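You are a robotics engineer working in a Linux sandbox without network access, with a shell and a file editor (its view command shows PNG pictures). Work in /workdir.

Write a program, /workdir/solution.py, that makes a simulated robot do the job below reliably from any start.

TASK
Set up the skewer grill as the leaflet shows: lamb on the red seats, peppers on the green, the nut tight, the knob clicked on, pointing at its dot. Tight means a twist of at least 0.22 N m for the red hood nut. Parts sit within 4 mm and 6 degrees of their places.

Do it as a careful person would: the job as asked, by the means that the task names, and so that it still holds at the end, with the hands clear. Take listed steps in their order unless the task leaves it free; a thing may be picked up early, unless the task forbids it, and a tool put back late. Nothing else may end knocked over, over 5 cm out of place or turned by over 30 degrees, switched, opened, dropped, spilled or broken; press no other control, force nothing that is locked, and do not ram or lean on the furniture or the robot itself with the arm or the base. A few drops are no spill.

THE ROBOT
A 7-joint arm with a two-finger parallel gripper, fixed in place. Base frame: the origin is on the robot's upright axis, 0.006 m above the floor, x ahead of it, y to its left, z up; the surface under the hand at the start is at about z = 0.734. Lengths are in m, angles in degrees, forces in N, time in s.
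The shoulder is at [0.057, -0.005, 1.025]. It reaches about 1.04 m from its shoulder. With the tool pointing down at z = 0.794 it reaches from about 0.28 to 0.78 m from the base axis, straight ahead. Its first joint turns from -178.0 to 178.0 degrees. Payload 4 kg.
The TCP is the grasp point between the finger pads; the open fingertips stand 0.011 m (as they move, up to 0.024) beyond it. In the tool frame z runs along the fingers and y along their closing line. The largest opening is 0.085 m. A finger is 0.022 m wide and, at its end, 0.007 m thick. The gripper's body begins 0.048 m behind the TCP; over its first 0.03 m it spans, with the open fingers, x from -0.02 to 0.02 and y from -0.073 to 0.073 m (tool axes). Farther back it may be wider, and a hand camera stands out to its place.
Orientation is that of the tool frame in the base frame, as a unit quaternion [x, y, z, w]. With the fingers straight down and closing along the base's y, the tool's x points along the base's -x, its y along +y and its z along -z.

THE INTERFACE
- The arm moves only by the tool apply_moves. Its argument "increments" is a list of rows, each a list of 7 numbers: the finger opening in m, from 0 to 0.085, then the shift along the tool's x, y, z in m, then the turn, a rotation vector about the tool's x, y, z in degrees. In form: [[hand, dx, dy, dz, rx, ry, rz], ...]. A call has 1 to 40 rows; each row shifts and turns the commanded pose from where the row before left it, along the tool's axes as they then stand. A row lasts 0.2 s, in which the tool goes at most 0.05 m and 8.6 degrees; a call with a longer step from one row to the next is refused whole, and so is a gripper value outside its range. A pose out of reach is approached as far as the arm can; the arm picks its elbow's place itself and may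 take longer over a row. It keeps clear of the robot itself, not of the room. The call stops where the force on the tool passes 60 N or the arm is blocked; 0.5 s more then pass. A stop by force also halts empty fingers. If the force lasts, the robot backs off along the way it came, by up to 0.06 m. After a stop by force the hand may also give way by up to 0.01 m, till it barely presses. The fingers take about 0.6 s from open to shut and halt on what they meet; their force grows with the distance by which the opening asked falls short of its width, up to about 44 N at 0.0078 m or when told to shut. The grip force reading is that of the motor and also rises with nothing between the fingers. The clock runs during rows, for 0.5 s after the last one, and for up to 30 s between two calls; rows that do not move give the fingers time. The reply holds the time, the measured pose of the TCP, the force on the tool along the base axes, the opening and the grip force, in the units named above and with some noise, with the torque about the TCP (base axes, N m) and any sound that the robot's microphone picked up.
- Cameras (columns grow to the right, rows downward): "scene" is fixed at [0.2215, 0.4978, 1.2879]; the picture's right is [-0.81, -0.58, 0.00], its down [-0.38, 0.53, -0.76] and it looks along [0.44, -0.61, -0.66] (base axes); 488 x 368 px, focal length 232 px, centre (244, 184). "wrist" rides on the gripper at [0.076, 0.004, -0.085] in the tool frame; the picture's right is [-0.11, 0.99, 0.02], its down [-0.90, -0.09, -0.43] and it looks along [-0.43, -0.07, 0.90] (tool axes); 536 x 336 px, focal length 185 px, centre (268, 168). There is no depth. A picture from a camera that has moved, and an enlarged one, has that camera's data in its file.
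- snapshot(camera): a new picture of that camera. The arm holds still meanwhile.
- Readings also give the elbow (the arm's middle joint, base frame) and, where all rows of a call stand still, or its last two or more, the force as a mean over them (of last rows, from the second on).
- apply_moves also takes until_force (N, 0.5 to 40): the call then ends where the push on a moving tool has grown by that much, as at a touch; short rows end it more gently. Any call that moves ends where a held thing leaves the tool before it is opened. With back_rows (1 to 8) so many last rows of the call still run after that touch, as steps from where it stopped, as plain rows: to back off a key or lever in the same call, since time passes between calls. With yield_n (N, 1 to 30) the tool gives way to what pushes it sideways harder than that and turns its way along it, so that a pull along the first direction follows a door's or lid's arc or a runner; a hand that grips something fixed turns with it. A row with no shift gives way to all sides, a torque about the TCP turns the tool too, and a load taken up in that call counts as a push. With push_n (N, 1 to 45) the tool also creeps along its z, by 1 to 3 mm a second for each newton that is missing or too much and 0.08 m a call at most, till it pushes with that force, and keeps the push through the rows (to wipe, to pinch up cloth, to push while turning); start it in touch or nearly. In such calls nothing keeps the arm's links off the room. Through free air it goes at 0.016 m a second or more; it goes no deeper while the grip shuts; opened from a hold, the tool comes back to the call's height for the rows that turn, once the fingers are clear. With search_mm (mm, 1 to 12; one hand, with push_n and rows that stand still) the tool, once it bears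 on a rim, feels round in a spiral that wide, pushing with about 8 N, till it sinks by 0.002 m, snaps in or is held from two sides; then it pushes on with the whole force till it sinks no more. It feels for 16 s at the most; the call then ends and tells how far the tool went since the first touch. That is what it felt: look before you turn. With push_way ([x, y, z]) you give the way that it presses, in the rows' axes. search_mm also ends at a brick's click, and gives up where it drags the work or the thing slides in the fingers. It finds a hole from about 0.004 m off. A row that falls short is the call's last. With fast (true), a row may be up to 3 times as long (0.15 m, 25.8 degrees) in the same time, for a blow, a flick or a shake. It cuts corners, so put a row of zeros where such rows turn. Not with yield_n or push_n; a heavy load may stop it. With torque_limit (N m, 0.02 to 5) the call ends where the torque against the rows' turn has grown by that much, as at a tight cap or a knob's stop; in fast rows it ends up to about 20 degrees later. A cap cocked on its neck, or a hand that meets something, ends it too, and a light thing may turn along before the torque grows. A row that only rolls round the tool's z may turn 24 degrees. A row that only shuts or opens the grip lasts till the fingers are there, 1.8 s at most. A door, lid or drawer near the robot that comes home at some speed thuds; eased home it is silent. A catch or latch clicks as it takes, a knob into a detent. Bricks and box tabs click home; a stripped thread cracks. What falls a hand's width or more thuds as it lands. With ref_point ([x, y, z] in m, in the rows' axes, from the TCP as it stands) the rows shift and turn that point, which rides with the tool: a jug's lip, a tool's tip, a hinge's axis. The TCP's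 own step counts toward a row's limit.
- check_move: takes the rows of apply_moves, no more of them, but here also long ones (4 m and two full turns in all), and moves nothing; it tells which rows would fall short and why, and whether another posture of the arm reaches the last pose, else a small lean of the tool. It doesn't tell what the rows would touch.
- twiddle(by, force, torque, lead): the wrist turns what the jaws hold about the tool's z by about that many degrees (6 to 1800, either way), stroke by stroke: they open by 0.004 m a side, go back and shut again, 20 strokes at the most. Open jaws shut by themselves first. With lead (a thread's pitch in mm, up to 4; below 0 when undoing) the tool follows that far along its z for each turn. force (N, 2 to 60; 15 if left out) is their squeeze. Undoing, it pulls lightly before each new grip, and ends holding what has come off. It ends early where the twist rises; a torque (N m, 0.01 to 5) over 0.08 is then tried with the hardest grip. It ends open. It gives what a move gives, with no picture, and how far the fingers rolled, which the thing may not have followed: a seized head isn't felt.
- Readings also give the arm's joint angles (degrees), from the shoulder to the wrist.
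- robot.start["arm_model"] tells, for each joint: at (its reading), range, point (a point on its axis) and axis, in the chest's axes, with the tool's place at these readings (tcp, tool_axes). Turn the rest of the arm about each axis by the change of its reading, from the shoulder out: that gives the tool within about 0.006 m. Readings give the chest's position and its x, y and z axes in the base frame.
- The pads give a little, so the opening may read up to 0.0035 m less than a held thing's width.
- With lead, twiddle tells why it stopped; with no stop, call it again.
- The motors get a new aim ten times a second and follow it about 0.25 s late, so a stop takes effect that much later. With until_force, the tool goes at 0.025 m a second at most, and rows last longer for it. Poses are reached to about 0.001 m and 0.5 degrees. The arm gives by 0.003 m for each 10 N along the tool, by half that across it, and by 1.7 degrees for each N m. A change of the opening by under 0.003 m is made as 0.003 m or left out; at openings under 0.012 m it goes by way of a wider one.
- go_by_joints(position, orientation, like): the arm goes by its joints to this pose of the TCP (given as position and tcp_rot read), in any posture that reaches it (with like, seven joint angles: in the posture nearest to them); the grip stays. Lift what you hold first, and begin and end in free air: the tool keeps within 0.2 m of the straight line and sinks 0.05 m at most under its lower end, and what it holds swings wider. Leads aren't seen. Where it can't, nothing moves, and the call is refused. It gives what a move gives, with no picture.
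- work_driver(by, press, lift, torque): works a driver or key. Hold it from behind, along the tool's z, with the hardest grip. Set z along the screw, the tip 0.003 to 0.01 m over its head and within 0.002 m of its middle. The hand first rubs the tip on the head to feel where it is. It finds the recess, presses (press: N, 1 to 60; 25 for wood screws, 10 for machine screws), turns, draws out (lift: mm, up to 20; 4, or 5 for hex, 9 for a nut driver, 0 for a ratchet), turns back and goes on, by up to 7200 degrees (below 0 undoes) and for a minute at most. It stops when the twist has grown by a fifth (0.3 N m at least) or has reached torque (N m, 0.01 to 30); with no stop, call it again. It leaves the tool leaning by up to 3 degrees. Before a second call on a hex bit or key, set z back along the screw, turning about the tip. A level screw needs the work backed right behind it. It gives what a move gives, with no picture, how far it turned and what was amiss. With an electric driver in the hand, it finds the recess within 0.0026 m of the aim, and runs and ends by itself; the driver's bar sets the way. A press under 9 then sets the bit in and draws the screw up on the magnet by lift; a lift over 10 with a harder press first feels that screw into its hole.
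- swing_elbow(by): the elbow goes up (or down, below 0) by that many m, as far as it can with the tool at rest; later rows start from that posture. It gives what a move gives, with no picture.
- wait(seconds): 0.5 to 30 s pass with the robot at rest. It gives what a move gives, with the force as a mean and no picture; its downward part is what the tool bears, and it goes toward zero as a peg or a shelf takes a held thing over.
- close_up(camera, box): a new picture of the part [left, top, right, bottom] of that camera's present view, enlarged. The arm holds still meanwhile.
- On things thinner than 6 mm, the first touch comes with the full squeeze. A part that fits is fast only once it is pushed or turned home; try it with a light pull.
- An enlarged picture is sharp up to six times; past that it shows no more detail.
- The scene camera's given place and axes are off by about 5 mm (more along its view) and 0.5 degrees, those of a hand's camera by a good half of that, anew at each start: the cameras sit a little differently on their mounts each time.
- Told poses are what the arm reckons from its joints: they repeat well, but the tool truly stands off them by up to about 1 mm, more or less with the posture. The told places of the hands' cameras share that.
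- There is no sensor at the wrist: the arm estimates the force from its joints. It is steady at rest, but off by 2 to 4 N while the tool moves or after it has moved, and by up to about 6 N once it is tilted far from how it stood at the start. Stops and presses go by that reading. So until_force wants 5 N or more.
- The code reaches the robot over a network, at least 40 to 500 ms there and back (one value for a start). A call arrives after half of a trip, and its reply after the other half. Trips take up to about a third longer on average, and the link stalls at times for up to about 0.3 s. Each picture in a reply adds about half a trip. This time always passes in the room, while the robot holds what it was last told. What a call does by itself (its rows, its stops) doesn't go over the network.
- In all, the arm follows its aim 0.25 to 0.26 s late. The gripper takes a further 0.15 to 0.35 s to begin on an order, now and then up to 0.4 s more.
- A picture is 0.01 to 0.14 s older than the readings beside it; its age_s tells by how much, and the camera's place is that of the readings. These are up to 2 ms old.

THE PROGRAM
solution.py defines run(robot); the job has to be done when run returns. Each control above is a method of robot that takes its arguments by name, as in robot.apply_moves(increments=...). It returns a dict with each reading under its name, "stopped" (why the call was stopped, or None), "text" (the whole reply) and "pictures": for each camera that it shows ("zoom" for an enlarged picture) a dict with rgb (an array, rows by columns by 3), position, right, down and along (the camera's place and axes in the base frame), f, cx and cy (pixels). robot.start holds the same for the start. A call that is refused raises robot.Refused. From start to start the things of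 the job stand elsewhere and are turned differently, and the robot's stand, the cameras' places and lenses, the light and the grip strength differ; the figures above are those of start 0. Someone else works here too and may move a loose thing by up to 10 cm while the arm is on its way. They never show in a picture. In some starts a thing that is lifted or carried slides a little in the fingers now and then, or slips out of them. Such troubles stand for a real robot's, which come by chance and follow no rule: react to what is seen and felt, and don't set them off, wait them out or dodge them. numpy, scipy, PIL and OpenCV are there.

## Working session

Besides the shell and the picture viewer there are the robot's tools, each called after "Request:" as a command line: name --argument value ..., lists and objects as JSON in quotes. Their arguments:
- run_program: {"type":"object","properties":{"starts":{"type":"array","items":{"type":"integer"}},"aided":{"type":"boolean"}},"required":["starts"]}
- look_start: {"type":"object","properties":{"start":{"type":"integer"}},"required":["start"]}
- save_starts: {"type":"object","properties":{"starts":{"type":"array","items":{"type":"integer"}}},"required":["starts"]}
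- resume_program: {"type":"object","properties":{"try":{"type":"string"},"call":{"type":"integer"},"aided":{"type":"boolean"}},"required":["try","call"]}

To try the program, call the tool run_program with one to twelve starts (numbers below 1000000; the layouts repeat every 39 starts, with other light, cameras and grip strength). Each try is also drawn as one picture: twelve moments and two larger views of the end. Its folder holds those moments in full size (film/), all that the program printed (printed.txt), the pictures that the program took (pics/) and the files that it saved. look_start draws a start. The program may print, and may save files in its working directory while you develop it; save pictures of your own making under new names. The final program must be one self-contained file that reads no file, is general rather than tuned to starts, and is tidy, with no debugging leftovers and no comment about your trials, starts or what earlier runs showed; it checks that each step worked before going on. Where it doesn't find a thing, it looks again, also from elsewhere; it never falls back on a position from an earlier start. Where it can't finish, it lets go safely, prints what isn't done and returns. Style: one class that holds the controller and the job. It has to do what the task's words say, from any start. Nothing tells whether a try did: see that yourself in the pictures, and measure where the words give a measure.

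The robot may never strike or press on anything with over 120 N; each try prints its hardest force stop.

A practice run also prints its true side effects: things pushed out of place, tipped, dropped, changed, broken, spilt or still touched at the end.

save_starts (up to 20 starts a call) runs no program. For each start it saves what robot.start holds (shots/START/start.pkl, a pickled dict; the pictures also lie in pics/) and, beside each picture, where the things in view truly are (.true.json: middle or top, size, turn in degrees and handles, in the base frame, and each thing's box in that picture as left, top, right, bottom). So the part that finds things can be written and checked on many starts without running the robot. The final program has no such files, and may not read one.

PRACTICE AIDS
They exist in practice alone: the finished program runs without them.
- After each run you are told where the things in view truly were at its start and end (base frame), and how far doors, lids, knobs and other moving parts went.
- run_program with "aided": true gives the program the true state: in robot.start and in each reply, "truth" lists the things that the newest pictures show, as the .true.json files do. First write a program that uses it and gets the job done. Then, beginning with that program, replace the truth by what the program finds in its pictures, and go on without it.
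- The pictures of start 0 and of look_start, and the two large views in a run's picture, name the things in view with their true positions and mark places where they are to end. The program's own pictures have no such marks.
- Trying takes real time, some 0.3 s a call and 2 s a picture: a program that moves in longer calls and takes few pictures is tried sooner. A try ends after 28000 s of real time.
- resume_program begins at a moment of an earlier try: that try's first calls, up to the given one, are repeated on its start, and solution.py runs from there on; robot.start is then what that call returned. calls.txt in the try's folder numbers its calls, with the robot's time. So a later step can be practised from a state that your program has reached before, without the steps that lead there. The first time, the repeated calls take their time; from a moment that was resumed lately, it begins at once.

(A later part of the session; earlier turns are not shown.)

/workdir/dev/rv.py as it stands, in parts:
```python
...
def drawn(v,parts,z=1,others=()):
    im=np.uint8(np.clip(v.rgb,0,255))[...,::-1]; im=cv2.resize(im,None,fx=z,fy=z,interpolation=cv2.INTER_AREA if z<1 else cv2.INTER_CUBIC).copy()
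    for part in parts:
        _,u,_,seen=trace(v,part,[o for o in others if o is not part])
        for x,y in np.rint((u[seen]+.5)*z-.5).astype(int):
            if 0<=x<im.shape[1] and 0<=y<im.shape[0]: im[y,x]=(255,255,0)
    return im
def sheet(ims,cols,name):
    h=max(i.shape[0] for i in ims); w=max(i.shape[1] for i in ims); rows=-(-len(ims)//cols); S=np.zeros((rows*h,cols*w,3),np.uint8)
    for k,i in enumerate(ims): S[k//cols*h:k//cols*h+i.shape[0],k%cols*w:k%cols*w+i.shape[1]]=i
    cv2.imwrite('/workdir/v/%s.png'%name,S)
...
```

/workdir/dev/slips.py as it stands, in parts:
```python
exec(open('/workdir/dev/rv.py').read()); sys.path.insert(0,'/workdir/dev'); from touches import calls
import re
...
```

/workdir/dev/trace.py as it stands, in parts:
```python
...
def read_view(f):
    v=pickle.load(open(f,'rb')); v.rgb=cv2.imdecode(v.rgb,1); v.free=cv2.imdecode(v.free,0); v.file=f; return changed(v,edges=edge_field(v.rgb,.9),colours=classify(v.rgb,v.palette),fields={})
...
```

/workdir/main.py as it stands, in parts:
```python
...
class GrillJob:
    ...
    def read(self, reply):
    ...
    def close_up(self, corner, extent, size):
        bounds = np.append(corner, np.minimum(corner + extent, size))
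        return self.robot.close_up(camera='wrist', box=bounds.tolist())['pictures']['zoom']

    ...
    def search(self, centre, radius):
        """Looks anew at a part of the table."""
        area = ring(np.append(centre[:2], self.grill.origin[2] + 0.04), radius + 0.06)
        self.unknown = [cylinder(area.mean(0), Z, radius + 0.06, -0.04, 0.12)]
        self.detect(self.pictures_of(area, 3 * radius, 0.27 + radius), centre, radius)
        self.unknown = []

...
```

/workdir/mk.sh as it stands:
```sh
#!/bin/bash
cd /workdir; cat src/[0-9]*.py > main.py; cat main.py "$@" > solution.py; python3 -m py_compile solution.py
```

```bash
cd /workdir; cat src/60_survey.py src/65_plan.py
```

```text
    def sight_grill(self, view):
        """The grill as one picture shows it, or None."""
        seen = refine([view], refine([view], self.grill, (), (6, 6, 10, 0, 0, 3)))
        if seen.score < 0.45:
            seen = refine([view], find_grill([view], self.grill.origin, 0.15, self.grill.scale))
        return seen if seen.score > 0.45 and trace(view, seen)[3].mean() > 0.35 else None

    def get_bearings(self):
        """Finds grill, leaflet and table in two pictures from high up, and gives these."""
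        for bearing in (12, 40, -15, 25, 0):
            centre = 0.58 * direction(bearing) + TABLE_HEIGHT * Z
            self.grill, self.table, self.palette, self.fixed = None, None, None, []
            self.unknown = [box(centre + 0.3 * X, np.eye(3), (0.6, 1.5, 0.26))]
            view = self.look(ring(centre, 0.6), 1.4, 0, 15, 0.6, 0)
            seen = refine([view], find_grill([view], centre, 0.4, 1.0))
            if seen.score < 0.45:
                continue
            scale = (view.eye[2] - TABLE_HEIGHT) / (view.eye[2] - seen.origin[2])
            self.grill = thing(GRILL, view.eye + scale * (seen.origin - view.eye), seen.axes, scale)
            views = [view, self.look(corners(self.grill.origin + (0.26, 0, 0.1), 0.42), 1.2, 0, 40, 0.6, 0)]
            self.fixed = [find_leaflet(views, self.grill.origin)]
            self.table = find_table(views, self.fixed[0])
            if self.fixed[0].score + self.table.score > 0.65:
                self.unknown = [self.table_top(), cylinder(self.grill.origin, Z, 0.11, 0, 0.22)]
                return views
        raise RuntimeError('the grill was not found')

    def table_top(self):
        """The room over the table that loose parts may take up."""
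        return box(self.table.origin, self.table.axes, (0.47, 0.6, 0.17))

    def measure_grill(self, views):
        """Calibrates on the grill from these and further pictures; leaves out those from before it was moved."""
        sightings = [(view, seen) for view in views if (seen := self.sight_grill(view))]
        for _ in range(3):
            for stance in ((0, 35, 0.3, 0), (-90, 32, 0.34, 90), (90, 32, 0.34, -90), (0, 15, 0.42, 160)):
                view = self.look(ring(middle_of(self.grill), 0.13), 0.5, *stance)
                if seen := self.sight_grill(view):
                    sightings.append((view, seen))
                    self.grill = changed(seen, origin=np.append(seen.origin[:2], self.grill.origin[2]))
            while len(sightings) >= 5:
                errors, grill = calibrate(sightings, self.grill)
                if all(edge_score([corrected(view, errors)], grill) > 0.7 * seen.score for view, seen in sightings):
                    self.errors, self.grill, self.camera = errors, grill, corrected(self.camera, errors)
                    return corrected(sightings[-1][0], errors)
                del sightings[0]
        raise RuntimeError('the grill could not be measured')

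    def pictures_of(self, points, grain, distance, stances=FROM_ALL_ROUND, roll=None):
        """Pictures from several sides, which differ a little from call to call."""
        twist = next(self.twists)
        return [self.look(points, grain, azimuth + twist, lean, distance, roll) for azimuth, lean in stances]

    def pictures_of_table(self):
        views = []
        for side in (0.27, -0.27):
            points = in_room(self.table, np.column_stack(grid((-0.45, 0.05), side + np.array((-0.36, 0.36)), 0.05)))
            roll = azimuth_of(self.table.axes[:, 0]) - azimuth_of(points.mean(0))
            views += self.pictures_of(points, 0.8, 0.56, FROM_THE_FRONT, roll)
        return views

    def pictures_of_rack(self):
        return self.pictures_of(ring(in_room(self.fixed[1], (0.01, 0, 0.05)), 0.25), 0.65, 0.42)

    def pictures_of_grill(self):
        return self.pictures_of(corners(in_room(self.grill, 0.11 * Z), 0.17), 0.45, 0.36)

    def missing(self, kind):
        return kind.count - sum(part.kind is kind for part in self.things() + [self.held] * bool(self.held))

    def anything_missing(self):
        return any(self.missing(kind) > 0 for kind in PARTS)

    def remember(self, part, views):
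        room = corners(middle_of(part), 0.04 + 1.5 * part.kind.size)
        self.loose.append(changed(part, views=[cropped(view, room) for view in best_views(views, room.mean(0))]))

    def forget(self, part):
        self.loose = [other for other in self.loose if other is not part]

    def is_a_seat(self, part):
        """Whether what looks like an upturned cup is just the ring of an empty seat."""
        offsets = in_room(self.grill, SEATS * MM) - middle_of(part)
        return part.kind is CUP and part.axes[2, 2] < -0.8 and norm(offsets[:, :2]).min() < 12 * MM

    def detect(self, views, centre, radius, least=0.8):
        """Takes stock of a disc of the table and of the grill there: forgets what is gone, finds what is missing."""
        for part in [part for part in self.loose if norm((middle_of(part) - centre)[:2]) < radius]:
            self.forget(part)
            seen = refine(best_views(views, middle_of(part)), part, self.things())
            if seen.score > max(0.9 * part.kind.sure, 0.8 * part.score) and self.missing(part.kind) > 0:
                self.remember(seen, views)
        levels = [(np.append(centre[:2], self.grill.origin[2]), radius + 0.04)]
        if self.places and norm((centre - self.grill.origin)[:2]) < radius + 0.14:
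            levels.append((in_room(self.grill, (0.02, 0, 0.034)), 0.13))
            levels += [(part.origin + 0.012 * Z, 0.08) for part in self.fitted() if part.kind is HOOD]
        for level, kind in itertools.product(levels, PARTS):
            if self.missing(kind) > 0:
                known = self.things() + [changed(self.table, kind=BEFORE_THE_TABLE)]
                found = candidates(views, kind, self.grill.scale, *level, known, self.missing(kind))
                found = [part for part in found if not self.is_a_seat(part)]
                for part in chosen(found, known, self.missing(kind), least * kind.sure):
                    self.remember(part, views)
                    self.note('found', kind.name, middle_of(part), part.score, round(angle_between(part.axes[:, 2], Z))) if self.places else 0

    def survey(self):
        """Finds the grill and all parts, and calibrates the camera on the way."""
        views = self.get_bearings() + self.pictures_of_table()
        view = self.measure_grill(views)
        views = [changed(corrected(view, self.errors), fields={}) for view in views]
        leaflet = find_leaflet(views[:2], self.grill.origin)
        self.table = find_table(views, leaflet)
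        self.fixed = [leaflet, find_board(views, self.grill.origin, self.grill.scale)]
        self.search_table(views[2:])
        if self.anything_missing():
            self.search_table()
        self.flats = [part.origin for part in self.loose if part.kind in (CUP, HOOD) and part.axes[2, 2] > 0.998]
        colours = sample(view.colours, project(view, in_room(self.grill, GRILL.paint[:48, :3]))[0]).reshape(6, 8, -1)
        redness = colours[..., RED].mean(1) - colours[..., GREEN].mean(1)
        steps = ([(CUP, seat + 40 * Z) for seat in SEATS], [(GUARD, 40.5 * Z)],
                 [(LAMB if red > np.median(redness) else PEPPER, seat + 44 * Z) for seat, red in zip(SEATS, redness)],
                 [(HOOD, 189.7 * Z)], [(NUT, NUT_REST / MM)], [(KNOB, 127 * X + 31.5 * Z)])
        self.places = [Record(step=step, kind=kind, origin=origin * MM, done=False, fast=False)
                       for step, places in enumerate(steps) for kind, origin in places]

    def search(self, centre, radius):
        """Looks anew at a part of the table."""
        area = ring(np.append(centre[:2], self.grill.origin[2] + 0.04), radius + 0.06)
        self.unknown = [cylinder(area.mean(0), Z, radius + 0.06, -0.04, 0.12)]
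        self.detect(self.pictures_of(area, 3 * radius, 0.27 + radius), centre, radius)
        self.unknown = []

    def search_table(self, views=None):
        """Looks at the whole table and round the rack, and then closely at what was seen but faintly."""
        self.unknown = [self.table_top()]
        views = (views or self.pictures_of_table()) + self.pictures_of_rack()
        self.detect(views, in_room(self.table, -0.23 * X), 0.6, least=0.6)
        self.unknown = []
        for part in [part for part in self.loose if part.score < 0.9 * part.kind.sure]:
            self.forget(part)
            self.search(middle_of(part), 0.1)

    def search_closely(self):
        """Looks at the table bit by bit, as long as something is missing."""
        for spot in in_room(self.table, np.column_stack(grid((-0.34, -0.1), (0.2, 0.44, -0.2, -0.44), 0))):
            if self.anything_missing():
                self.search(spot, 0.17)

    def sits(self, place, views):
        """Whether pictures show a part in its place."""
        target, others = self.target(place), self.things(place)
        part, spread, lean = target, leeway(place.kind, 1) * (1, 1, 1, 0.5, 0.5, 1), 5
        if place.kind in SKEWERS:
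            part, spread, lean = pivoted(target, 0.01, size=0.13), (0.5, 0.5, 0.7, 2, 2, 0), 6.5
        seen = refine(views, part, others, spread)
        off, tilt = norm(seen.origin - target.origin), angle_between(seen.axes[:, 2], Z)
        self.note('sits', place.kind.name, seen.score, (seen.origin - target.origin) / MM, tilt)
        return seen.score > 0.35 and off < 3.5 * MM and tilt < lean

    def pinned(self, place):
        """Whether a fitted part is fastened, or held in its place by a later one."""
        later = [other for other in self.places if other.done and other.step > place.step]
        return place.done and (place.fast or any(other.kind is HOOD or norm((other.origin - place.origin)[:2]) < MM
                                                 for other in later))

    def inspect(self):
        """Looks at the grill from all sides: where it stands, and which parts sit in their places."""
        views = self.pictures_of_grill()
        grill, others = self.assembly()
        seen = refine(views, grill, others, (1.5, 1.5, 0, 0, 0, 1))
        if seen.score < 0.35:
            poses = [(axes, grill.scale * GRILL.middle) for axes in about(Z, np.arange(-40, 41, 5)) @ grill.axes]
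            moved = by_edges(views, grill.kind, grill.scale, spread_over(grill.origin, 0.15, 0.1), poses, 5, 4)
            seen = best_of([seen] + [refine(views, rough, (), (4, 4, 0, 0, 0, 3)) for rough in moved])
        self.note('inspect', seen.score, (seen.origin - grill.origin) / MM, rotation_vector(seen.axes @ grill.axes.T)[2])
        ensure(seen.score > 0.25, 'the grill was not found again')
        if norm(in_room(seen, 0.1 * np.eye(3)) - in_room(grill, 0.1 * np.eye(3))).max() > 1.5 * MM:
            self.grill = changed(self.grill, origin=seen.origin, axes=seen.axes)
        self.unknown = []
        step = self.next_step()
        for place in self.places:
            if place.step <= step and not self.pinned(place) and (place.done or self.missing(place.kind) > 0):
                place.done = self.sits(place, views)

    def look_over(self):
        """Makes sure once more of the fitted parts that the hood does not hide."""
        views = self.pictures_of_grill()
        for place in self.places:
            shown = sum(trace(view, self.target(place), self.things(place))[3].mean() for view in views)
            if place.done and place.kind in (CUP, HOOD, NUT, KNOB) and shown > 0.3:
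                place.done = self.sits(place, views)

    # ------------------------------------------------------------ planning

    def crowding(self, gap, stops, axes, but=None):
        """For each path of the hand, the cost of coming near things; infinite where it would hit one."""
        solids = self.solids(but)
        floors, others = ([solid for solid in solids if wide == (not solid.round and solid.half[:2].min() > 0.1)]
                          for wide in (True, False))
        way = np.concatenate([np.linspace(a, b, int(norm(b - a).max() / 0.03) + 2)[1:]
                              for a, b in itertools.pairwise(stops)] + [stops[:1]])
        poses = way.reshape(-1, 3), np.tile(axes, (len(way), 1, 1))
        costs = 0
        for balls, group, least, ample in ((finger_balls(gap), floors, -2, 2), (finger_balls(gap), others, -4, 7),
                                           (self.body, solids, 3, 22)):
            gaps = clearance(balls, *poses, group, ample * MM).reshape(len(way), -1).min(0) / MM
            costs = costs + np.where(gaps > least, 14 * ramp(gaps, ample, least) ** 3, np.inf)
        return costs

    def plan_pick(self, part, grip, place=None):
        """The best way to take a loose part with a grip: stand-off, grip and lifted place."""
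        hold, poses = holding(part, grip), [part, turned_over(part)] if part.kind is GUARD else [part]
        spins = about(Z, turns(24 if part.kind.round else 1))
        axes = np.concatenate([pose.axes @ about(Z, azimuth_of(pose.axes[2]) * part.kind.round) @ spins @ hold.axes.T
                               for pose in poses])
        positions = np.repeat([pose.origin for pose in poses], len(spins), 0) - axes @ hold.origin
        positions, axes = positions[axes[:, 2, 2] < -0.15], axes[axes[:, 2, 2] < -0.15]
        if not len(axes):
            return NO_PLAN
        up = part.axes[:, 2] if part.axes[2, 2] > 0.97 else Z
        stops = np.array([positions - 0.065 * axes[..., 2], positions, positions + 0.055 * up])
        costs = self.crowding(hold.width + 2 * FINGER_ROOM, stops, axes, place or part)
        costs += 3 * np.abs(axes[:, 2, 1]) + grip.cost + self.ill_omen(positions, axes)
        return changed(self.best_posture(stops, axes, costs), part=part, hold=hold)

    def ill_omen(self, positions, axes):
        """The cost of tool poses for being like ones that have failed there, or for reaching as low."""
        costs = 0
        for position, tried in self.failures:
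            likeness = ((axes[..., 1] @ tried[:, 1]) * (axes[..., 2] @ tried[:, 2])) ** 8
            as_low = fingertip_height(positions, axes) < fingertip_height(position, tried) + 4 * MM
            costs = costs + (norm(positions - position) < 0.025) * (5 * likeness + 4 * as_low)
        return costs

    def plan_put(self, hold, target, rise, but=None):
        """The best way to set a held part down as the target stands: hover, release and stand-off."""
        axes = target.axes @ about(Z, turns(24 if target.kind.round else 1)) @ hold.axes.T
        positions = target.origin - axes @ hold.origin
        stops = np.array([positions + rise * Z, positions, positions - 0.055 * axes[..., 2]])
        costs = self.crowding(hold.width + 8 * MM, stops, axes, but)
        return self.best_posture(stops, axes, costs + self.ill_omen(positions, axes))

    def plan_fit(self, hold, place):
        return self.plan_put(hold, self.target(place), (hold.kind.entry * hold.scale + 20) * MM)

    def free_spots(self, room):
        """Handy places on the table or the board that have this much room about them."""
        spots = in_room(self.table, np.column_stack(grid(np.arange(-0.36, 0, 0.03), np.arange(-0.48, 0.5, 0.03), 0)))
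        plate = solids_of(self.fixed[1])[0]
        inside = np.min(plate.half[:2] - np.abs((spots - plate.centre) @ plate.axes[:, :2]), 1)
        spots[inside > 0] += 2 * plate.half[2] * Z
        spots = np.vstack([spots[np.abs(inside) > room / 2]] + self.flats)
        gaps = np.min([distance_to(solid, spots + 0.02 * Z) for solid in self.solids()
                       if solid.round or solid.half[:2].min() < 0.1], 0)
        merits = (np.minimum(gaps, room) * 10 - np.abs(norm(spots[:, :2]) - 0.58) - 0.5 * norm(spots - self.position)
                  + 0.1 * (np.arange(len(spots))[::-1] < len(self.flats)))
        return spots[distinct(merits, spots, 0.08, 10)]

    def prospects(self, part):
        """For each grip, the cost of fitting a part so held to its farthest open place, or else of regripping it."""
        place = max((place for place in self.places if place.kind is part.kind),
                    key=lambda place: norm(self.target(place).origin) - place.done)
        options = []
        for grip in part.kind.grips:
            cost = self.plan_fit(holding(part, grip), place).cost if grip.final else np.inf
            options.append(Record(grip=grip, cost=cost, place=place) if np.isfinite(cost)
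                           else Record(grip=grip, cost=REGRIP * (1 + self.regrips), place=None))
        return place, options

    def best_pick(self, options, bound=np.inf):
        """Of several options (a part, a grip and the cost of what follows), the cheapest with its pick."""
        best = NO_PLAN
        for option in sorted(options, key=lambda option: option.cost + option.grip.cost):
            if option.cost + option.grip.cost + 0.5 < min(best.cost, bound):
                pick = self.plan_pick(option.part, option.grip)
                best = cheapest([best, changed(pick, cost=option.cost + pick.cost, place=option.place)])
        return best

    def plan_park(self):
        """The best way to lay the held part down so that it can then be gripped better."""
        held, kind, best = self.held, self.held.kind, NO_PLAN
        options = [option for option in self.prospects(held)[1] if option.place]
        enough = 5 + min([option.cost + option.grip.cost for option in options], default=REGRIP)
        for lean, spot in itertools.product(kind.lays, self.free_spots(0.04 + 1.4 * kind.size)):
            for heading in (0, 40, -40, 80, -80, 130, -130, 180) if lean % 180 or not kind.round else (0,):
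                azimuth, cost = azimuth_of(-spot) + heading, (lean / 25) ** 2
                part = laid(held, spot, azimuth, round(lean / 90) * 90)
                if best.cost < enough + cost or any(clash(part, other) > 4 * MM for other in self.things()):
                    continue
                plan = self.plan_put(held, laid(held, spot, azimuth, lean), 0.05)
                cost += plan.cost
                if cost < best.cost:
                    pick = self.best_pick([changed(option, part=part) for option in options], best.cost - cost)
                    best = cheapest([best, changed(plan, cost=cost + min(pick.cost, enough + REGRIP), part=part)])
        return best

    def burden(self, part):
        """The cost of what a part would drag along when it is lifted."""
        depths = [max(clash(changed(part, origin=part.origin + rise * Z), other) for rise in (0.012, 0.025, 0.04))
                  for other in self.loose if other is not part]
        return np.maximum(np.array(depths) / MM - 2, 0).sum()

    def plan_step(self, places):
        """Which part to take next and how, and its place; None for that where it must be regripped first."""
        options = []
        for kind in {place.kind.name: place.kind for place in places}.values():
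            parts = [(part, self.burden(part)) for part in self.loose if part.kind is kind]
            if parts:
                place, prospects = self.prospects(parts[0][0])
                nearness = -20 * norm(self.target(place).origin[:2])
                options += [changed(option, part=part, cost=option.cost + nearness + burden)
                            for option, (part, burden) in itertools.product(prospects, parts)]
        return self.best_pick(options)
```

```bash
cd /workdir; cat > /tmp/v84.py <<'E'
exec(open('/workdir/dev/rv.py').read())
ims=[]
for n in (651,675,677,689,696,707,708,718,721):
    v=read_view('/workdir/runs/048_start84/view%04d.pkl'%n)
    im=drawn(v,[],min(330/v.rgb.shape[0],520/v.rgb.shape[1])); cv2.putText(im,str(n),(4,16),0,.5,(0,255,255)); ims.append(im)
sheet(ims,3,'a')
E
python /tmp/v84.py; python - <<'E'
import re
t=open('/workdir/runs/048_start84/texts.txt').read()
blocks=re.split(r'\n?# (\d+) ',t)[1:]
for n,b in zip(blocks[::2],blocks[1::2]):
    n=int(n)
    if 650<=n<=726:
        g=lambda k:(re.search(k+r': (.*)',b) or [0,''])[1]
        print(n,b.split()[0],g('time_s'),g('\nposition'),g('\nforce'),g('heard'),g('finger_gap'))
E
```

```text
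652 go_by_joints 926.5 [0.4255, -0.0339, 0.8562] [-0.5, 0.2, -0.1]  0.0221
653 apply_moves 927.7 [0.4256, -0.0338, 0.8563] [0.0, 0.3, 0.2]  0.0488
658 apply_moves 930.2 [0.4257, -0.0347, 0.8358] [-0.3, 0.5, 1.2]  0.0488
659 apply_moves 932.3 [0.4258, -0.0342, 0.8033] [-1.7, 0.0, 3.0]  0.0488
660 apply_moves 934.1 [0.4252, -0.0351, 0.7912] [-1.7, -0.6, 0.9]  0.0488
661 apply_moves 935.9 [0.4257, -0.0346, 0.7917] [-1.0, -1.7, 0.2]  0.0364
662 apply_moves 938.9 [0.4261, -0.0341, 0.8465] [-1.0, -0.8, -2.8]  0.0364
663 wait 940.1 [0.4258, -0.0341, 0.8461] [-1.0, -0.7, -2.8]  0.0364
668 go_by_joints 943.4 [0.4257, -0.0328, 0.9165] [-0.6, -0.3, -2.7]  0.0364
669 go_by_joints 946.2 [0.4433, 0.2988, 1.0948] [-0.6, -1.7, -3.4]  0.0364
670 go_by_joints 947.5 [0.4443, 0.2983, 1.0342] [-0.1, -0.9, -2.1]  0.0364
671 wait 948.7 [0.4443, 0.2984, 1.0348] [0.0, -0.8, -2.2]  0.0364
678 apply_moves 953.0 [0.4442, 0.2982, 1.0204] [-0.8, -0.4, -0.9]  0.0364
679 wait 954.1 [0.4443, 0.2983, 1.0204] [-0.8, -0.4, -0.8]  0.0364
680 apply_moves 956.1 [0.4433, 0.298, 1.0089] [0.1, -1.1, -0.2]  0.0364
681 apply_moves 958.0 [0.4437, 0.2982, 0.9821] [-0.6, -0.4, -0.9]  0.0364
682 apply_moves 960.3 [0.4435, 0.2979, 0.9754] [-1.8, -2.2, -1.0]  0.0364
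683 apply_moves 961.5 [0.4437, 0.298, 0.9754] [-0.7, -1.4, -0.2]  0.046
684 apply_moves 963.1 [0.4443, 0.298, 1.0301] [-1.7, -2.1, -2.7]  0.046
685 wait 964.3 [0.4443, 0.298, 1.0296] [-1.8, -2.1, -2.6]  0.046
690 go_by_joints 968.4 [0.4825, 0.495, 0.9706] [-0.8, -1.2, -0.8]  0.046
691 go_by_joints 970.1 [0.4839, 0.4945, 0.8416] [-1.7, 0.1, -0.9]  0.046
692 apply_moves 970.9 [0.4837, 0.4948, 0.8421] [-1.6, 0.2, -0.9]  0.046
697 apply_moves 973.4 [0.4858, 0.4945, 0.8228] [-0.8, -1.2, 0.2]  0.046
698 apply_moves 975.5 [0.4867, 0.4961, 0.789] [-1.7, -0.8, 0.4]  0.046
699 apply_moves 977.3 [0.4871, 0.4964, 0.777] [-1.8, 0.5, -0.5]  0.046
700 apply_moves 979.2 [0.487, 0.4964, 0.777] [-1.8, 0.4, -0.4]  0.0348
701 apply_moves 982.1 [0.4845, 0.4954, 0.8322] [-1.3, -2.1, -2.8]  0.0348
702 wait 983.2 [0.4845, 0.4953, 0.8319] [-1.3, -2.0, -2.8]  0.0348
704 go_by_joints 985.9 [0.4811, 0.4873, 0.9919] [-3.0, -0.3, -1.7]  0.0348
705 go_by_joints 988.2 [0.4434, 0.2977, 1.0194] [-0.1, -0.1, 0.3]  0.0348
706 wait 989.4 [0.4436, 0.2981, 1.0191] [-0.1, -0.1, 0.0]  0.0348
709 apply_moves 992.5 [0.4438, 0.2982, 1.0059] [0.3, -0.6, 1.3]  0.0348
710 wait 993.6 [0.4438, 0.2983, 1.006] [0.3, -0.6, 1.3]  0.0348
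711 apply_moves 995.0 [0.4441, 0.2976, 1.0] [-1.4, -0.7, 1.4]  0.0348
712 apply_moves 996.5 [0.4437, 0.2974, 0.9985] [-0.1, -0.3, -0.1]  0.034
713 apply_moves 1003.2 [0.4435, 0.2972, 0.9985] [0.1, 3.5, -1.8]  0.034
714 apply_moves 1004.8 [0.4435, 0.2972, 0.9985] [-0.3, 2.6, -1.9]  0.034
715 apply_moves 1005.8 [0.4427, 0.2953, 0.9985] [-1.3, 1.0, -0.8]  0.0428
716 apply_moves 1007.5 [0.4423, 0.2953, 1.0542] [0.4, 0.6, -2.8]  0.0428
717 wait 1008.6 [0.4424, 0.2954, 1.0534] [0.5, 0.6, -2.8]  0.0428
719 go_by_joints 1010.1 [0.4432, 0.2984, 1.0655] [-0.4, -0.4, 0.1]  0.0428
720 apply_moves 1011.4 [0.443, 0.2984, 1.0656] [-0.4, -0.5, 0.2]  0.046
722 apply_moves 1014.6 [0.4433, 0.2985, 1.0128] [-0.6, 0.2, 0.3]  0.046
723 apply_moves 1016.4 [0.4432, 0.2981, 1.0003] [-1.0, -1.3, 0.6]  0.046
724 apply_moves 1018.3 [0.4428, 0.2981, 1.0] [-0.2, -1.5, -1.6]  0.046
725 apply_moves 1020.0 [0.4437, 0.2976, 1.0005] [1.4, -3.0, -0.4]  0.0348
726 apply_moves 1024.6 [0.4436, 0.2965, 1.0003] [0.8, -3.3, 0.2]  0.0348
```

View /workdir/v/a.png

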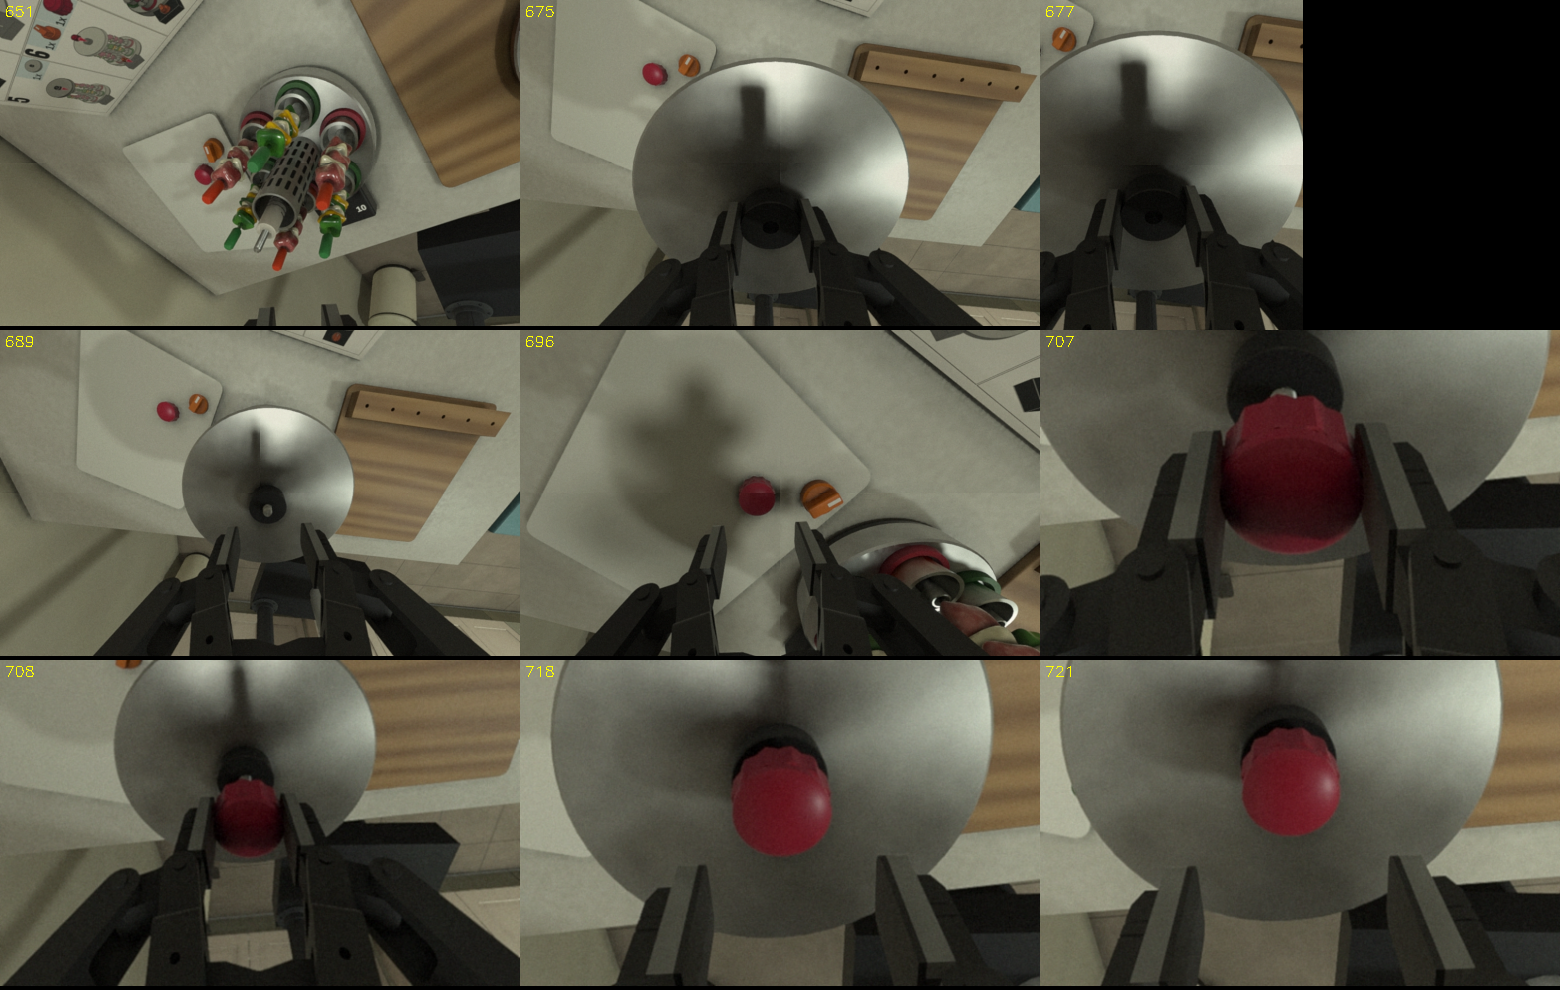

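```bash
cd /workdir; python - <<'E'
import re
t=open('/workdir/runs/048_start84/texts.txt').read()
blocks=re.split(r'\n?# (\d+) ',t)[1:]
out=[]
for n,b in zip(blocks[::2],blocks[1::2]):
    n=int(n)
    g=lambda k:(re.search(k+r': (.*)',b) or [0,''])[1]
    if g('heard'): print('heard',n,g('time_s'),g('heard'))
    if 726<=n<=830 and n%4 in (1,2):
        out.append('%d %s %s'%(n,g('time_s'),g('\nforce').replace(' ','')))
print('; '.join(out))
print([b for n,b in zip(blocks[::2],blocks[1::2]) if n=='699'][0][:900])
E
cat dev/lean.py; grep -n TRUE runs/048_start84/printed.txt | tail -12 | cut -c1-200
```

```text
heard 901 1401.4 snap
726 1024.6 [0.8,-3.3,0.2]; 729 1030.0 [0.0,0.0,0.5]; 730 1033.4 [1.9,-2.9,1.1]; 733 1039.5 [-0.6,-2.7,0.6]; 734 1042.5 [-2.4,-2.7,2.8]; 737 1048.7 [-0.7,-2.3,-0.3]; 738 1052.6 [-0.2,-0.4,0.1]; 741 1058.6 [-1.7,-0.9,1.6]; 742 1061.6 [0.0,-1.1,0.2]; 745 1067.8 [-0.7,-3.1,0.8]; 746 1070.9 [-0.6,0.4,0.2]; 749 1076.9 [0.0,-0.1,1.5]; 750 1080.1 [0.4,-1.2,-1.8]; 753 1086.2 [0.1,-1.1,-1.8]; 754 1089.7 [-0.3,0.8,1.5]; 757 1095.7 [-1.3,-0.2,-0.5]; 758 1098.7 [-0.8,-1.1,-0.2]; 761 1104.7 [1.9,-0.4,-0.7]; 762 1109.8 [3.2,-2.2,-2.1]; 765 1115.8 [0.0,-1.6,-0.4]; 766 1119.2 [-0.9,-1.3,-2.6]; 769 1125.1 [0.8,0.7,-0.2]; 770 1128.5 [-1.1,-0.4,-1.8]; 773 1134.6 [0.4,-0.9,-0.5]; 774 1138.4 [1.1,-0.7,-1.2]; 777 1144.8 [1.1,-1.3,-0.1]; 778 1147.9 [-0.1,1.3,-0.3]; 781 1153.9 [1.5,0.0,-0.4]; 782 1157.3 [-1.1,-0.4,0.4]; 785 1163.4 [0.6,-2.1,0.9]; 786 1166.4 [-0.9,0.1,0.2]; 789 1172.4 [-0.5,-0.8,-1.0]; 790 1176.7 [-2.3,-0.3,0.4]; 793 1182.7 [0.2,-0.8,-0.2]; 794 1185.7 [-1.4,0.5,-0.3]; 797 1191.8 [-1.0,-2.8,-0.2]; 798 1194.8 [1.7,-1.4,-0.8]; 801 1201.0 [-1.4,-1.5,-0.6]; 802 1204.1 [-1.3,-1.2,1.1]; 805 1210.1 [0.4,-3.2,-1.6]; 806 1213.1 [1.0,2.0,0.0]; 809 1219.0 [-0.1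,-1.0,-2.5]; 810 1222.4 [-0.9,-2.1,0.6]; 813 1228.6 [1.2,-2.3,2.2]; 814 1233.3 [1.1,0.7,0.7]; 817 1239.0 [-0.6,0.8,1.7]; 818 1240.2 [-1.3,0.8,-0.1]; 821 1243.9 [-1.0,-0.4,0.5]; 822 1245.0 [-0.9,-1.6,1.7]; 825 1248.9 [-0.1,-0.6,-0.3]; 826 1250.0 [0.5,-1.2,-0.2]; 829 1254.3 [0.3,-0.6,-0.5]; 830 1255.4 [0.3,-0.8,-0.2]
apply_moves {'increments': (6, [0.0459, -0.0, -0.0, 0.002, 0.0, 0.0, 0.0]), 'until_force': 6} 
 time_s: 977.3
position: [0.4871, 0.4964, 0.777]
tcp_rot: [0.96, 0.28, 0.016, -0.017]
force: [-1.8, 0.5, -0.5]
torque: [0.06, -0.19, 0.24]
finger_gap: 0.046
finger_force: 0.1
joint angles: [47.9, 60.0, -2.4, 58.3, 1.6, 59.1, -17.2]
elbow: [0.3089, 0.2671, 1.2349]
joints allow a turn about the tool's z of: [180.0, -220.0]
chest position: [-0.0, -0.0001, 1.0248]
chest axes: [[1.0, 0.0, 0.0], [0.0, 1.0, 0.0], [0.0, 0.0, 1.0]]

def run(robot):
    j,L=start_job(robot,STATE)
    seen={}
    cu=GrillJob.close_up
    def close_up(s,corner,extent,size):
        r=s.robot.close_up(camera='wrist', box=np.append(corner, np.minimum(corner + extent, size)).tolist())
        t=r.get('truth',[])
        for x in (t['things'] if isinstance(t,dict) else t):
            if s.places:
                c=np.array(x['centre']); d=norm((in_room(s.grill,SEATS*MM)-c)[:,:2])
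                if 'cup' in x['name'] or x['name'].endswith(' skewer'):
                    if d.min()<.015: seen[x['name'][-3:],int(d.argmin())]=(c/MM,x['tilt'],x['yaw'])
                else: seen[x['name']]=(c/MM,x['size'],x['yaw'])
        return r['pictures']['zoom']
    GrillJob.close_up=close_up
    nt=GrillJob.note
    def note(s,*a):
        if a[0]!='rock': return nt(s,*a)
        position,side=a[1:]; s.close_up(np.zeros(2),np.array([536.,336]),np.array([536.,336]))
        i=int(norm((in_room(s.grill,SEATS*MM)-position)[:,:2]).argmin()); k=s.grill.scale
        c=seen['skewer grill'][0][:2]-26*k*s.grill.axes[:2,0]+(s.grill.axes@SEATS[i])[:2]*k; R=np.array([side[:2],side[1::-1]*(-1,1)]); h=carried(s.held,s.position,s.axes)
        b=seen.pop(('wer',i),(np.full(3,np.nan),-1))
        print('rock %d z%4.0f tip %.1f %.1f lean %.1f %.1f F %.0f cup %5.1f %5.1f skewer %5.1f %5.1f tilt %d'%(i,azimuth_of(R@s.axes[:2,2]),*R@(h.origin-position)[:2]/MM,*np.degrees(R@h.axes[:2,2]),s.reply['force'][2],*R@(seen.get(('cup',i),b)[0][:2]-c),*R@(b[0][:2]-c),b[1]),file=L,flush=True)
    GrillJob.note=note
    pg=GrillJob.pictures_of_grill
    def pictures_of_grill(s):
        views=pg(s)
        if 'skewer grill' in seen:
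            c,size,yaw=seen['skewer grill']; k=s.grill.scale; d=s.grill.axes[:2,0]
            cs=[c[:2]-26*k*d]
            if s.places[-2].fast and 'red hood nut' in seen: cs.append(seen['red hood nut'][0][:2])
            if s.places[-1].fast and 'orange timer knob' in seen: cs.append(seen['orange timer knob'][0][:2]-127*k*d)
            c=np.mean(cs,0); out=[]
            for i in range(6):
                r=(s.grill.axes@SEATS[i])[:2]*k; R=np.array([unit(r),unit(r)[::-1]*(-1,1)])
                if ('wer',i) in seen and ('cup',i) in seen:
                    a,b=R@(seen['cup',i][0][:2]-c-r),R@(seen['wer',i][0][:2]-c-r)
                    out.append('TRUE %d t%.0f k%.2f cup %5.1f %5.1f  skewer %5.1f %5.1f = %.1f tilt %d yaw %d cupyaw %d'%(i,s.reply['time_s'],k,*a,*b,norm(b),*seen['wer',i][1:],(seen['cup',i][2]-azimuth_of(s.grill.axes@SEATS[i]))%360))
            print('\n'.join(out),file=L,flush=True)
        return views
    GrillJob.pictures_of_grill=pictures_of_grill
    st=GrillJob.step
    def step(s):
        if STATE and s.next_step()>2: raise KeyboardInterrupt
        st(s)
    GrillJob.step=step
    try: j.run()
    except BaseException: traceback.print_exc(file=L)
    j.save(); j.note('END',[p.kind.name for p in j.open_places()])
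    L.close()
```

View /workdir/runs/048_start84/film/09_1152s.png

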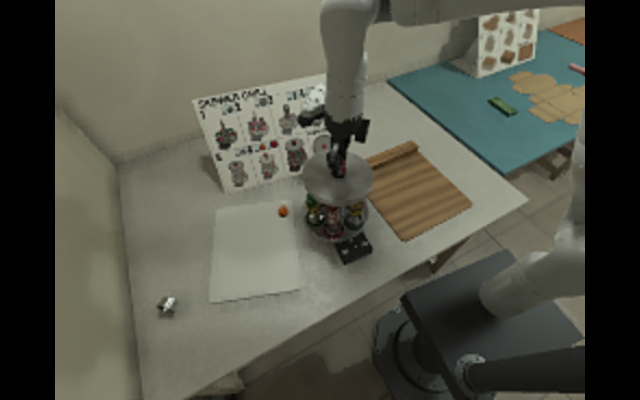

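```bash
cd /workdir; cat dv.sh; cat dev/go.py; grep -n "TRUE" runs/048_start84/log.txt | cut -c1-120
```

```text
#!/bin/bash
# ./dv.sh tail.py [state]
cd /workdir; if [ -n "$2" ]; then echo "STATE='/workdir/$2'" > dev/_s.py; else echo "STATE=None" > dev/_s.py; fi; ./mk.sh dev/trace.py dev/_s.py $1

def run(robot):
    j,L=start_job(robot,STATE)
    try: j.run()
    except BaseException: traceback.print_exc(file=L)
    j.save(); j.note('END',[p.kind.name for p in j.open_places()],'cpu %.0f'%time.process_time(),'mem',__import__('resource').getrusage(0).ru_maxrss//1024)
    try:
        if j.places and not j.open_places():
            j.sight_knob(j.places[-1])
            for az in (-90,0,90): j.look(corners(in_room(j.grill,.11*Z),.19),.45,az,62,.38)
    except BaseException: traceback.print_exc(file=L)
    L.close()
176:TRUE 0 t918 k1.03 cup  -0.7   0.1  skewer   2.0   0.8 = 2.2 tilt 2 yaw 106 cupyaw 61
177:TRUE 1 t918 k1.03 cup  -0.5   0.3  skewer   2.5   0.1 = 2.5 tilt 2 yaw 114 cupyaw 345
178:TRUE 2 t918 k1.03 cup  -1.0  -0.5  skewer   3.0   0.4 = 3.0 tilt 3 yaw -171 cupyaw 191
179:TRUE 3 t918 k1.03 cup  -0.5  -0.6  skewer   2.5   2.3 = 3.4 tilt 4 yaw -53 cupyaw 12
180:TRUE 4 t918 k1.03 cup   0.1   0.7  skewer   4.1   2.5 = 4.8 tilt 4 yaw 146 cupyaw 150
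181:TRUE 5 t918 k1.03 cup  -0.4  -0.8  skewer   2.3  -1.7 = 2.8 tilt 2 yaw -56 cupyaw 173
235:TRUE 0 t1433 k1.03 cup   0.2  -0.6  skewer  -2.6  -1.2 = 2.9 tilt 3 yaw 105 cupyaw 57
236:TRUE 1 t1433 k1.03 cup   0.4   0.1  skewer  -3.7  -1.7 = 4.1 tilt 4 yaw 113 cupyaw 341
237:TRUE 2 t1433 k1.03 cup   0.1  -0.9  skewer   2.3   3.6 = 4.3 tilt 4 yaw -177 cupyaw 197
238:TRUE 3 t1433 k1.03 cup  -0.0   0.5  skewer   3.0   3.3 = 4.4 tilt 4 yaw -53 cupyaw 12
239:TRUE 4 t1433 k1.03 cup   0.0  -2.2  skewer  14.4   4.1 = 14.9 tilt 14 yaw 144 cupyaw 145
240:TRUE 5 t1433 k1.03 cup  -0.2  -0.9  skewer   2.5  -4.0 = 4.7 tilt 4 yaw -56 cupyaw 169
```

```bash
cd /workdir; cat > solution.py <<'E'
import numpy as np
def run(robot):
    r=robot.snapshot(camera='scene')
    t=r.get('truth',[])
    for x in (t['things'] if isinstance(t,dict) else t):
        if 'cup' in x['name'] or 'skewer' in x['name']: print(x['name'][-12:],x['centre'],x.get('tilt'))
E
```

```text
(no output)
```

Request:
resume_program --try "048_start84" --call 721 --aided true

```text
start 84: the program ran to its end; ended at 1021 s after 1 calls; force stops 0; side effects: none; picture: runs/049_start84/film.png
truly, at the start (base frame, m): skewer grill middle [0.416, 0.297, 0.859], turned -87.0 degrees; drip cup middle [0.314, 0.667, 0.767], turned -59.0 degrees; drip cup middle [0.352, 0.581, 0.767], turned -168.0 degrees; drip cup middle [0.299, 0.516, 0.767], turned -150.0 degrees; drip cup middle [0.398, 0.649, 0.767], turned -179.0 degrees; drip cup middle [0.412, 0.545, 0.767], turned 172.0 degrees; drip cup middle [0.379, 0.488, 0.767], turned 85.0 degrees; lamb skewer middle [0.583, 0.153, 0.829], turned -83.0 degrees; pepper skewer middle [0.599, 0.015, 0.829], turned -83.0 degrees; lamb skewer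 middle [0.588, 0.107, 0.829], turned -83.0 degrees; pepper skewer middle [0.656, 0.001, 0.759], turned -22.0 degrees; lamb skewer middle [0.593, 0.061, 0.829], turned -83.0 degrees; pepper skewer middle [0.68, -0.108, 0.758], turned 163.0 degrees; heater guard middle [0.613, 0.753, 0.768], turned 165.0 degrees; grill hood middle [0.424, -0.034, 0.767], turned 138.0 degrees; red hood nut middle [0.487, 0.497, 0.763], turned -140.0 degrees
truly, at the end (base frame, m): skewer grill middle [0.416, 0.297, 0.859], turned -87.0 degrees; drip cup middle [0.389, 0.263, 0.798], turned -86.0 degrees; drip cup middle [0.385, 0.328, 0.798], turned -33.0 degrees; drip cup middle [0.44, 0.363, 0.798], turned -116.0 degrees; pepper skewer middle [0.44, 0.367, 0.864], turned 147.0 degrees; lamb skewer middle [0.386, 0.331, 0.864], turned -55.0 degrees; pepper skewer middle [0.385, 0.259, 0.864], turned 106.0 degrees; heater guard middle [0.444, 0.298, 0.85], turned -68.0 degrees; grill hood middle [0.443, 0.298, 0.951], turned 149.0 degrees; red hood nut middle [0.443, 0.298, 0.985], turned -170.0 degrees; orange timer knob middle [0.513, 0.443, 0.764], turned -117.0 degrees; skewer grill leaflet middle [0.748, 0.387, 0.874], turned -91.0 degrees; white cutting board middle [0.438, 0.553, 0.746], turned -102.0 degrees; skewer board middle [0.466, 0.02, 0.761], turned -83.0 degrees
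skewer grill [0.416, 0.297, 0.859] 0
drip cup [0.389, 0.263, 0.798] 0
drip cup [0.385, 0.328, 0.798] 0
drip cup [0.44, 0.363, 0.798] 0
lamb skewer [0.5, 0.337, 0.864] 4
epper skewer [0.44, 0.367, 0.864] 4
lamb skewer [0.386, 0.331, 0.864] 2
epper skewer [0.385, 0.259, 0.864] 4
lamb skewer [0.446, 0.228, 0.864] 4
epper skewer [0.507, 0.273, 0.861] 16
rill leaflet [0.748, 0.387, 0.874] 0
```

```bash
cd /workdir; cat > solution.py <<'E'
import numpy as np
def run(robot):
    for i in range(8):
        r=robot.snapshot(camera='scene')
        t=r.get('truth',[])
        print(r['time_s'],' '.join('%s%s/%s'%(x['name'][0],[round(1000*(a-b)) for a,b in zip(x['centre'],(.444,.298,.8))],x.get('tilt')) for x in (t['things'] if isinstance(t,dict) else t) if 'cup' in x['name'] or x['name'].endswith('skewer')).replace(', ',','))
        robot.wait(seconds=[.5,.5,1,2,5,10,10,1][i])
    robot.close_up(camera='scene',box=[200,120,320,240])
E
```

```text
(no output)
```

Request:
resume_program --try "048_start84" --call 721 --aided true

```text
start 84: the program crashed; ended at 1021 s after 1 calls; force stops 0; side effects: none; picture: runs/050_start84/film.png
truly, at the start (base frame, m): skewer grill middle [0.416, 0.297, 0.859], turned -87.0 degrees; drip cup middle [0.314, 0.667, 0.767], turned -59.0 degrees; drip cup middle [0.352, 0.581, 0.767], turned -168.0 degrees; drip cup middle [0.299, 0.516, 0.767], turned -150.0 degrees; drip cup middle [0.398, 0.649, 0.767], turned -179.0 degrees; drip cup middle [0.412, 0.545, 0.767], turned 172.0 degrees; drip cup middle [0.379, 0.488, 0.767], turned 85.0 degrees; lamb skewer middle [0.583, 0.153, 0.829], turned -83.0 degrees; pepper skewer middle [0.599, 0.015, 0.829], turned -83.0 degrees; lamb skewer middle [0.588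, 0.107, 0.829], turned -83.0 degrees; pepper skewer middle [0.656, 0.001, 0.759], turned -22.0 degrees; lamb skewer middle [0.593, 0.061, 0.829], turned -83.0 degrees; pepper skewer middle [0.68, -0.108, 0.758], turned 163.0 degrees; heater guard middle [0.613, 0.753, 0.768], turned 165.0 degrees; grill hood middle [0.424, -0.034, 0.767], turned 138.0 degrees; red hood nut middle [0.487, 0.497, 0.763], turned -140.0 degrees
truly, at the end (base frame, m): skewer grill middle [0.416, 0.297, 0.859], turned -87.0 degrees; drip cup middle [0.389, 0.263, 0.798], turned -86.0 degrees; drip cup middle [0.385, 0.328, 0.798], turned -33.0 degrees; drip cup middle [0.44, 0.363, 0.798], turned -116.0 degrees; pepper skewer middle [0.44, 0.367, 0.864], turned 147.0 degrees; lamb skewer middle [0.386, 0.331, 0.864], turned -55.0 degrees; pepper skewer middle [0.385, 0.259, 0.864], turned 106.0 degrees; heater guard middle [0.444, 0.298, 0.85], turned -68.0 degrees; grill hood middle [0.443, 0.298, 0.951], turned 149.0 degrees; red hood nut middle [0.443, 0.298, 0.985], turned -170.0 degrees; orange timer knob middle [0.513, 0.443, 0.764], turned -117.0 degrees; skewer grill leaflet middle [0.748, 0.387, 0.874], turned -91.0 degrees; white cutting board middle [0.438, 0.553, 0.746], turned -102.0 degrees; skewer board middle [0.466, 0.02, 0.761], turned -83.0 degrees
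Traceback (most recent call last):
  File "solution.py", line 6, in run
    print(r['time_s'],' '.join('%s%s/%s'%(x['name'][0],[round(1000*(a-b)) for a,b in zip(x['centre'],(.444,.298,.8))],x.get('tilt')) for x in (t['things'] if isinstance(t,dict) else t) if 'cup' in x['name'] or x['name'].endswith('skewer')).replace(', ',','))
          ~^^^^^^^^^^
KeyError: 'time_s'
```

```bash
cd /workdir; sed -i "s/r\['time_s'\]/i/" solution.py
```

```text
(no output)
```

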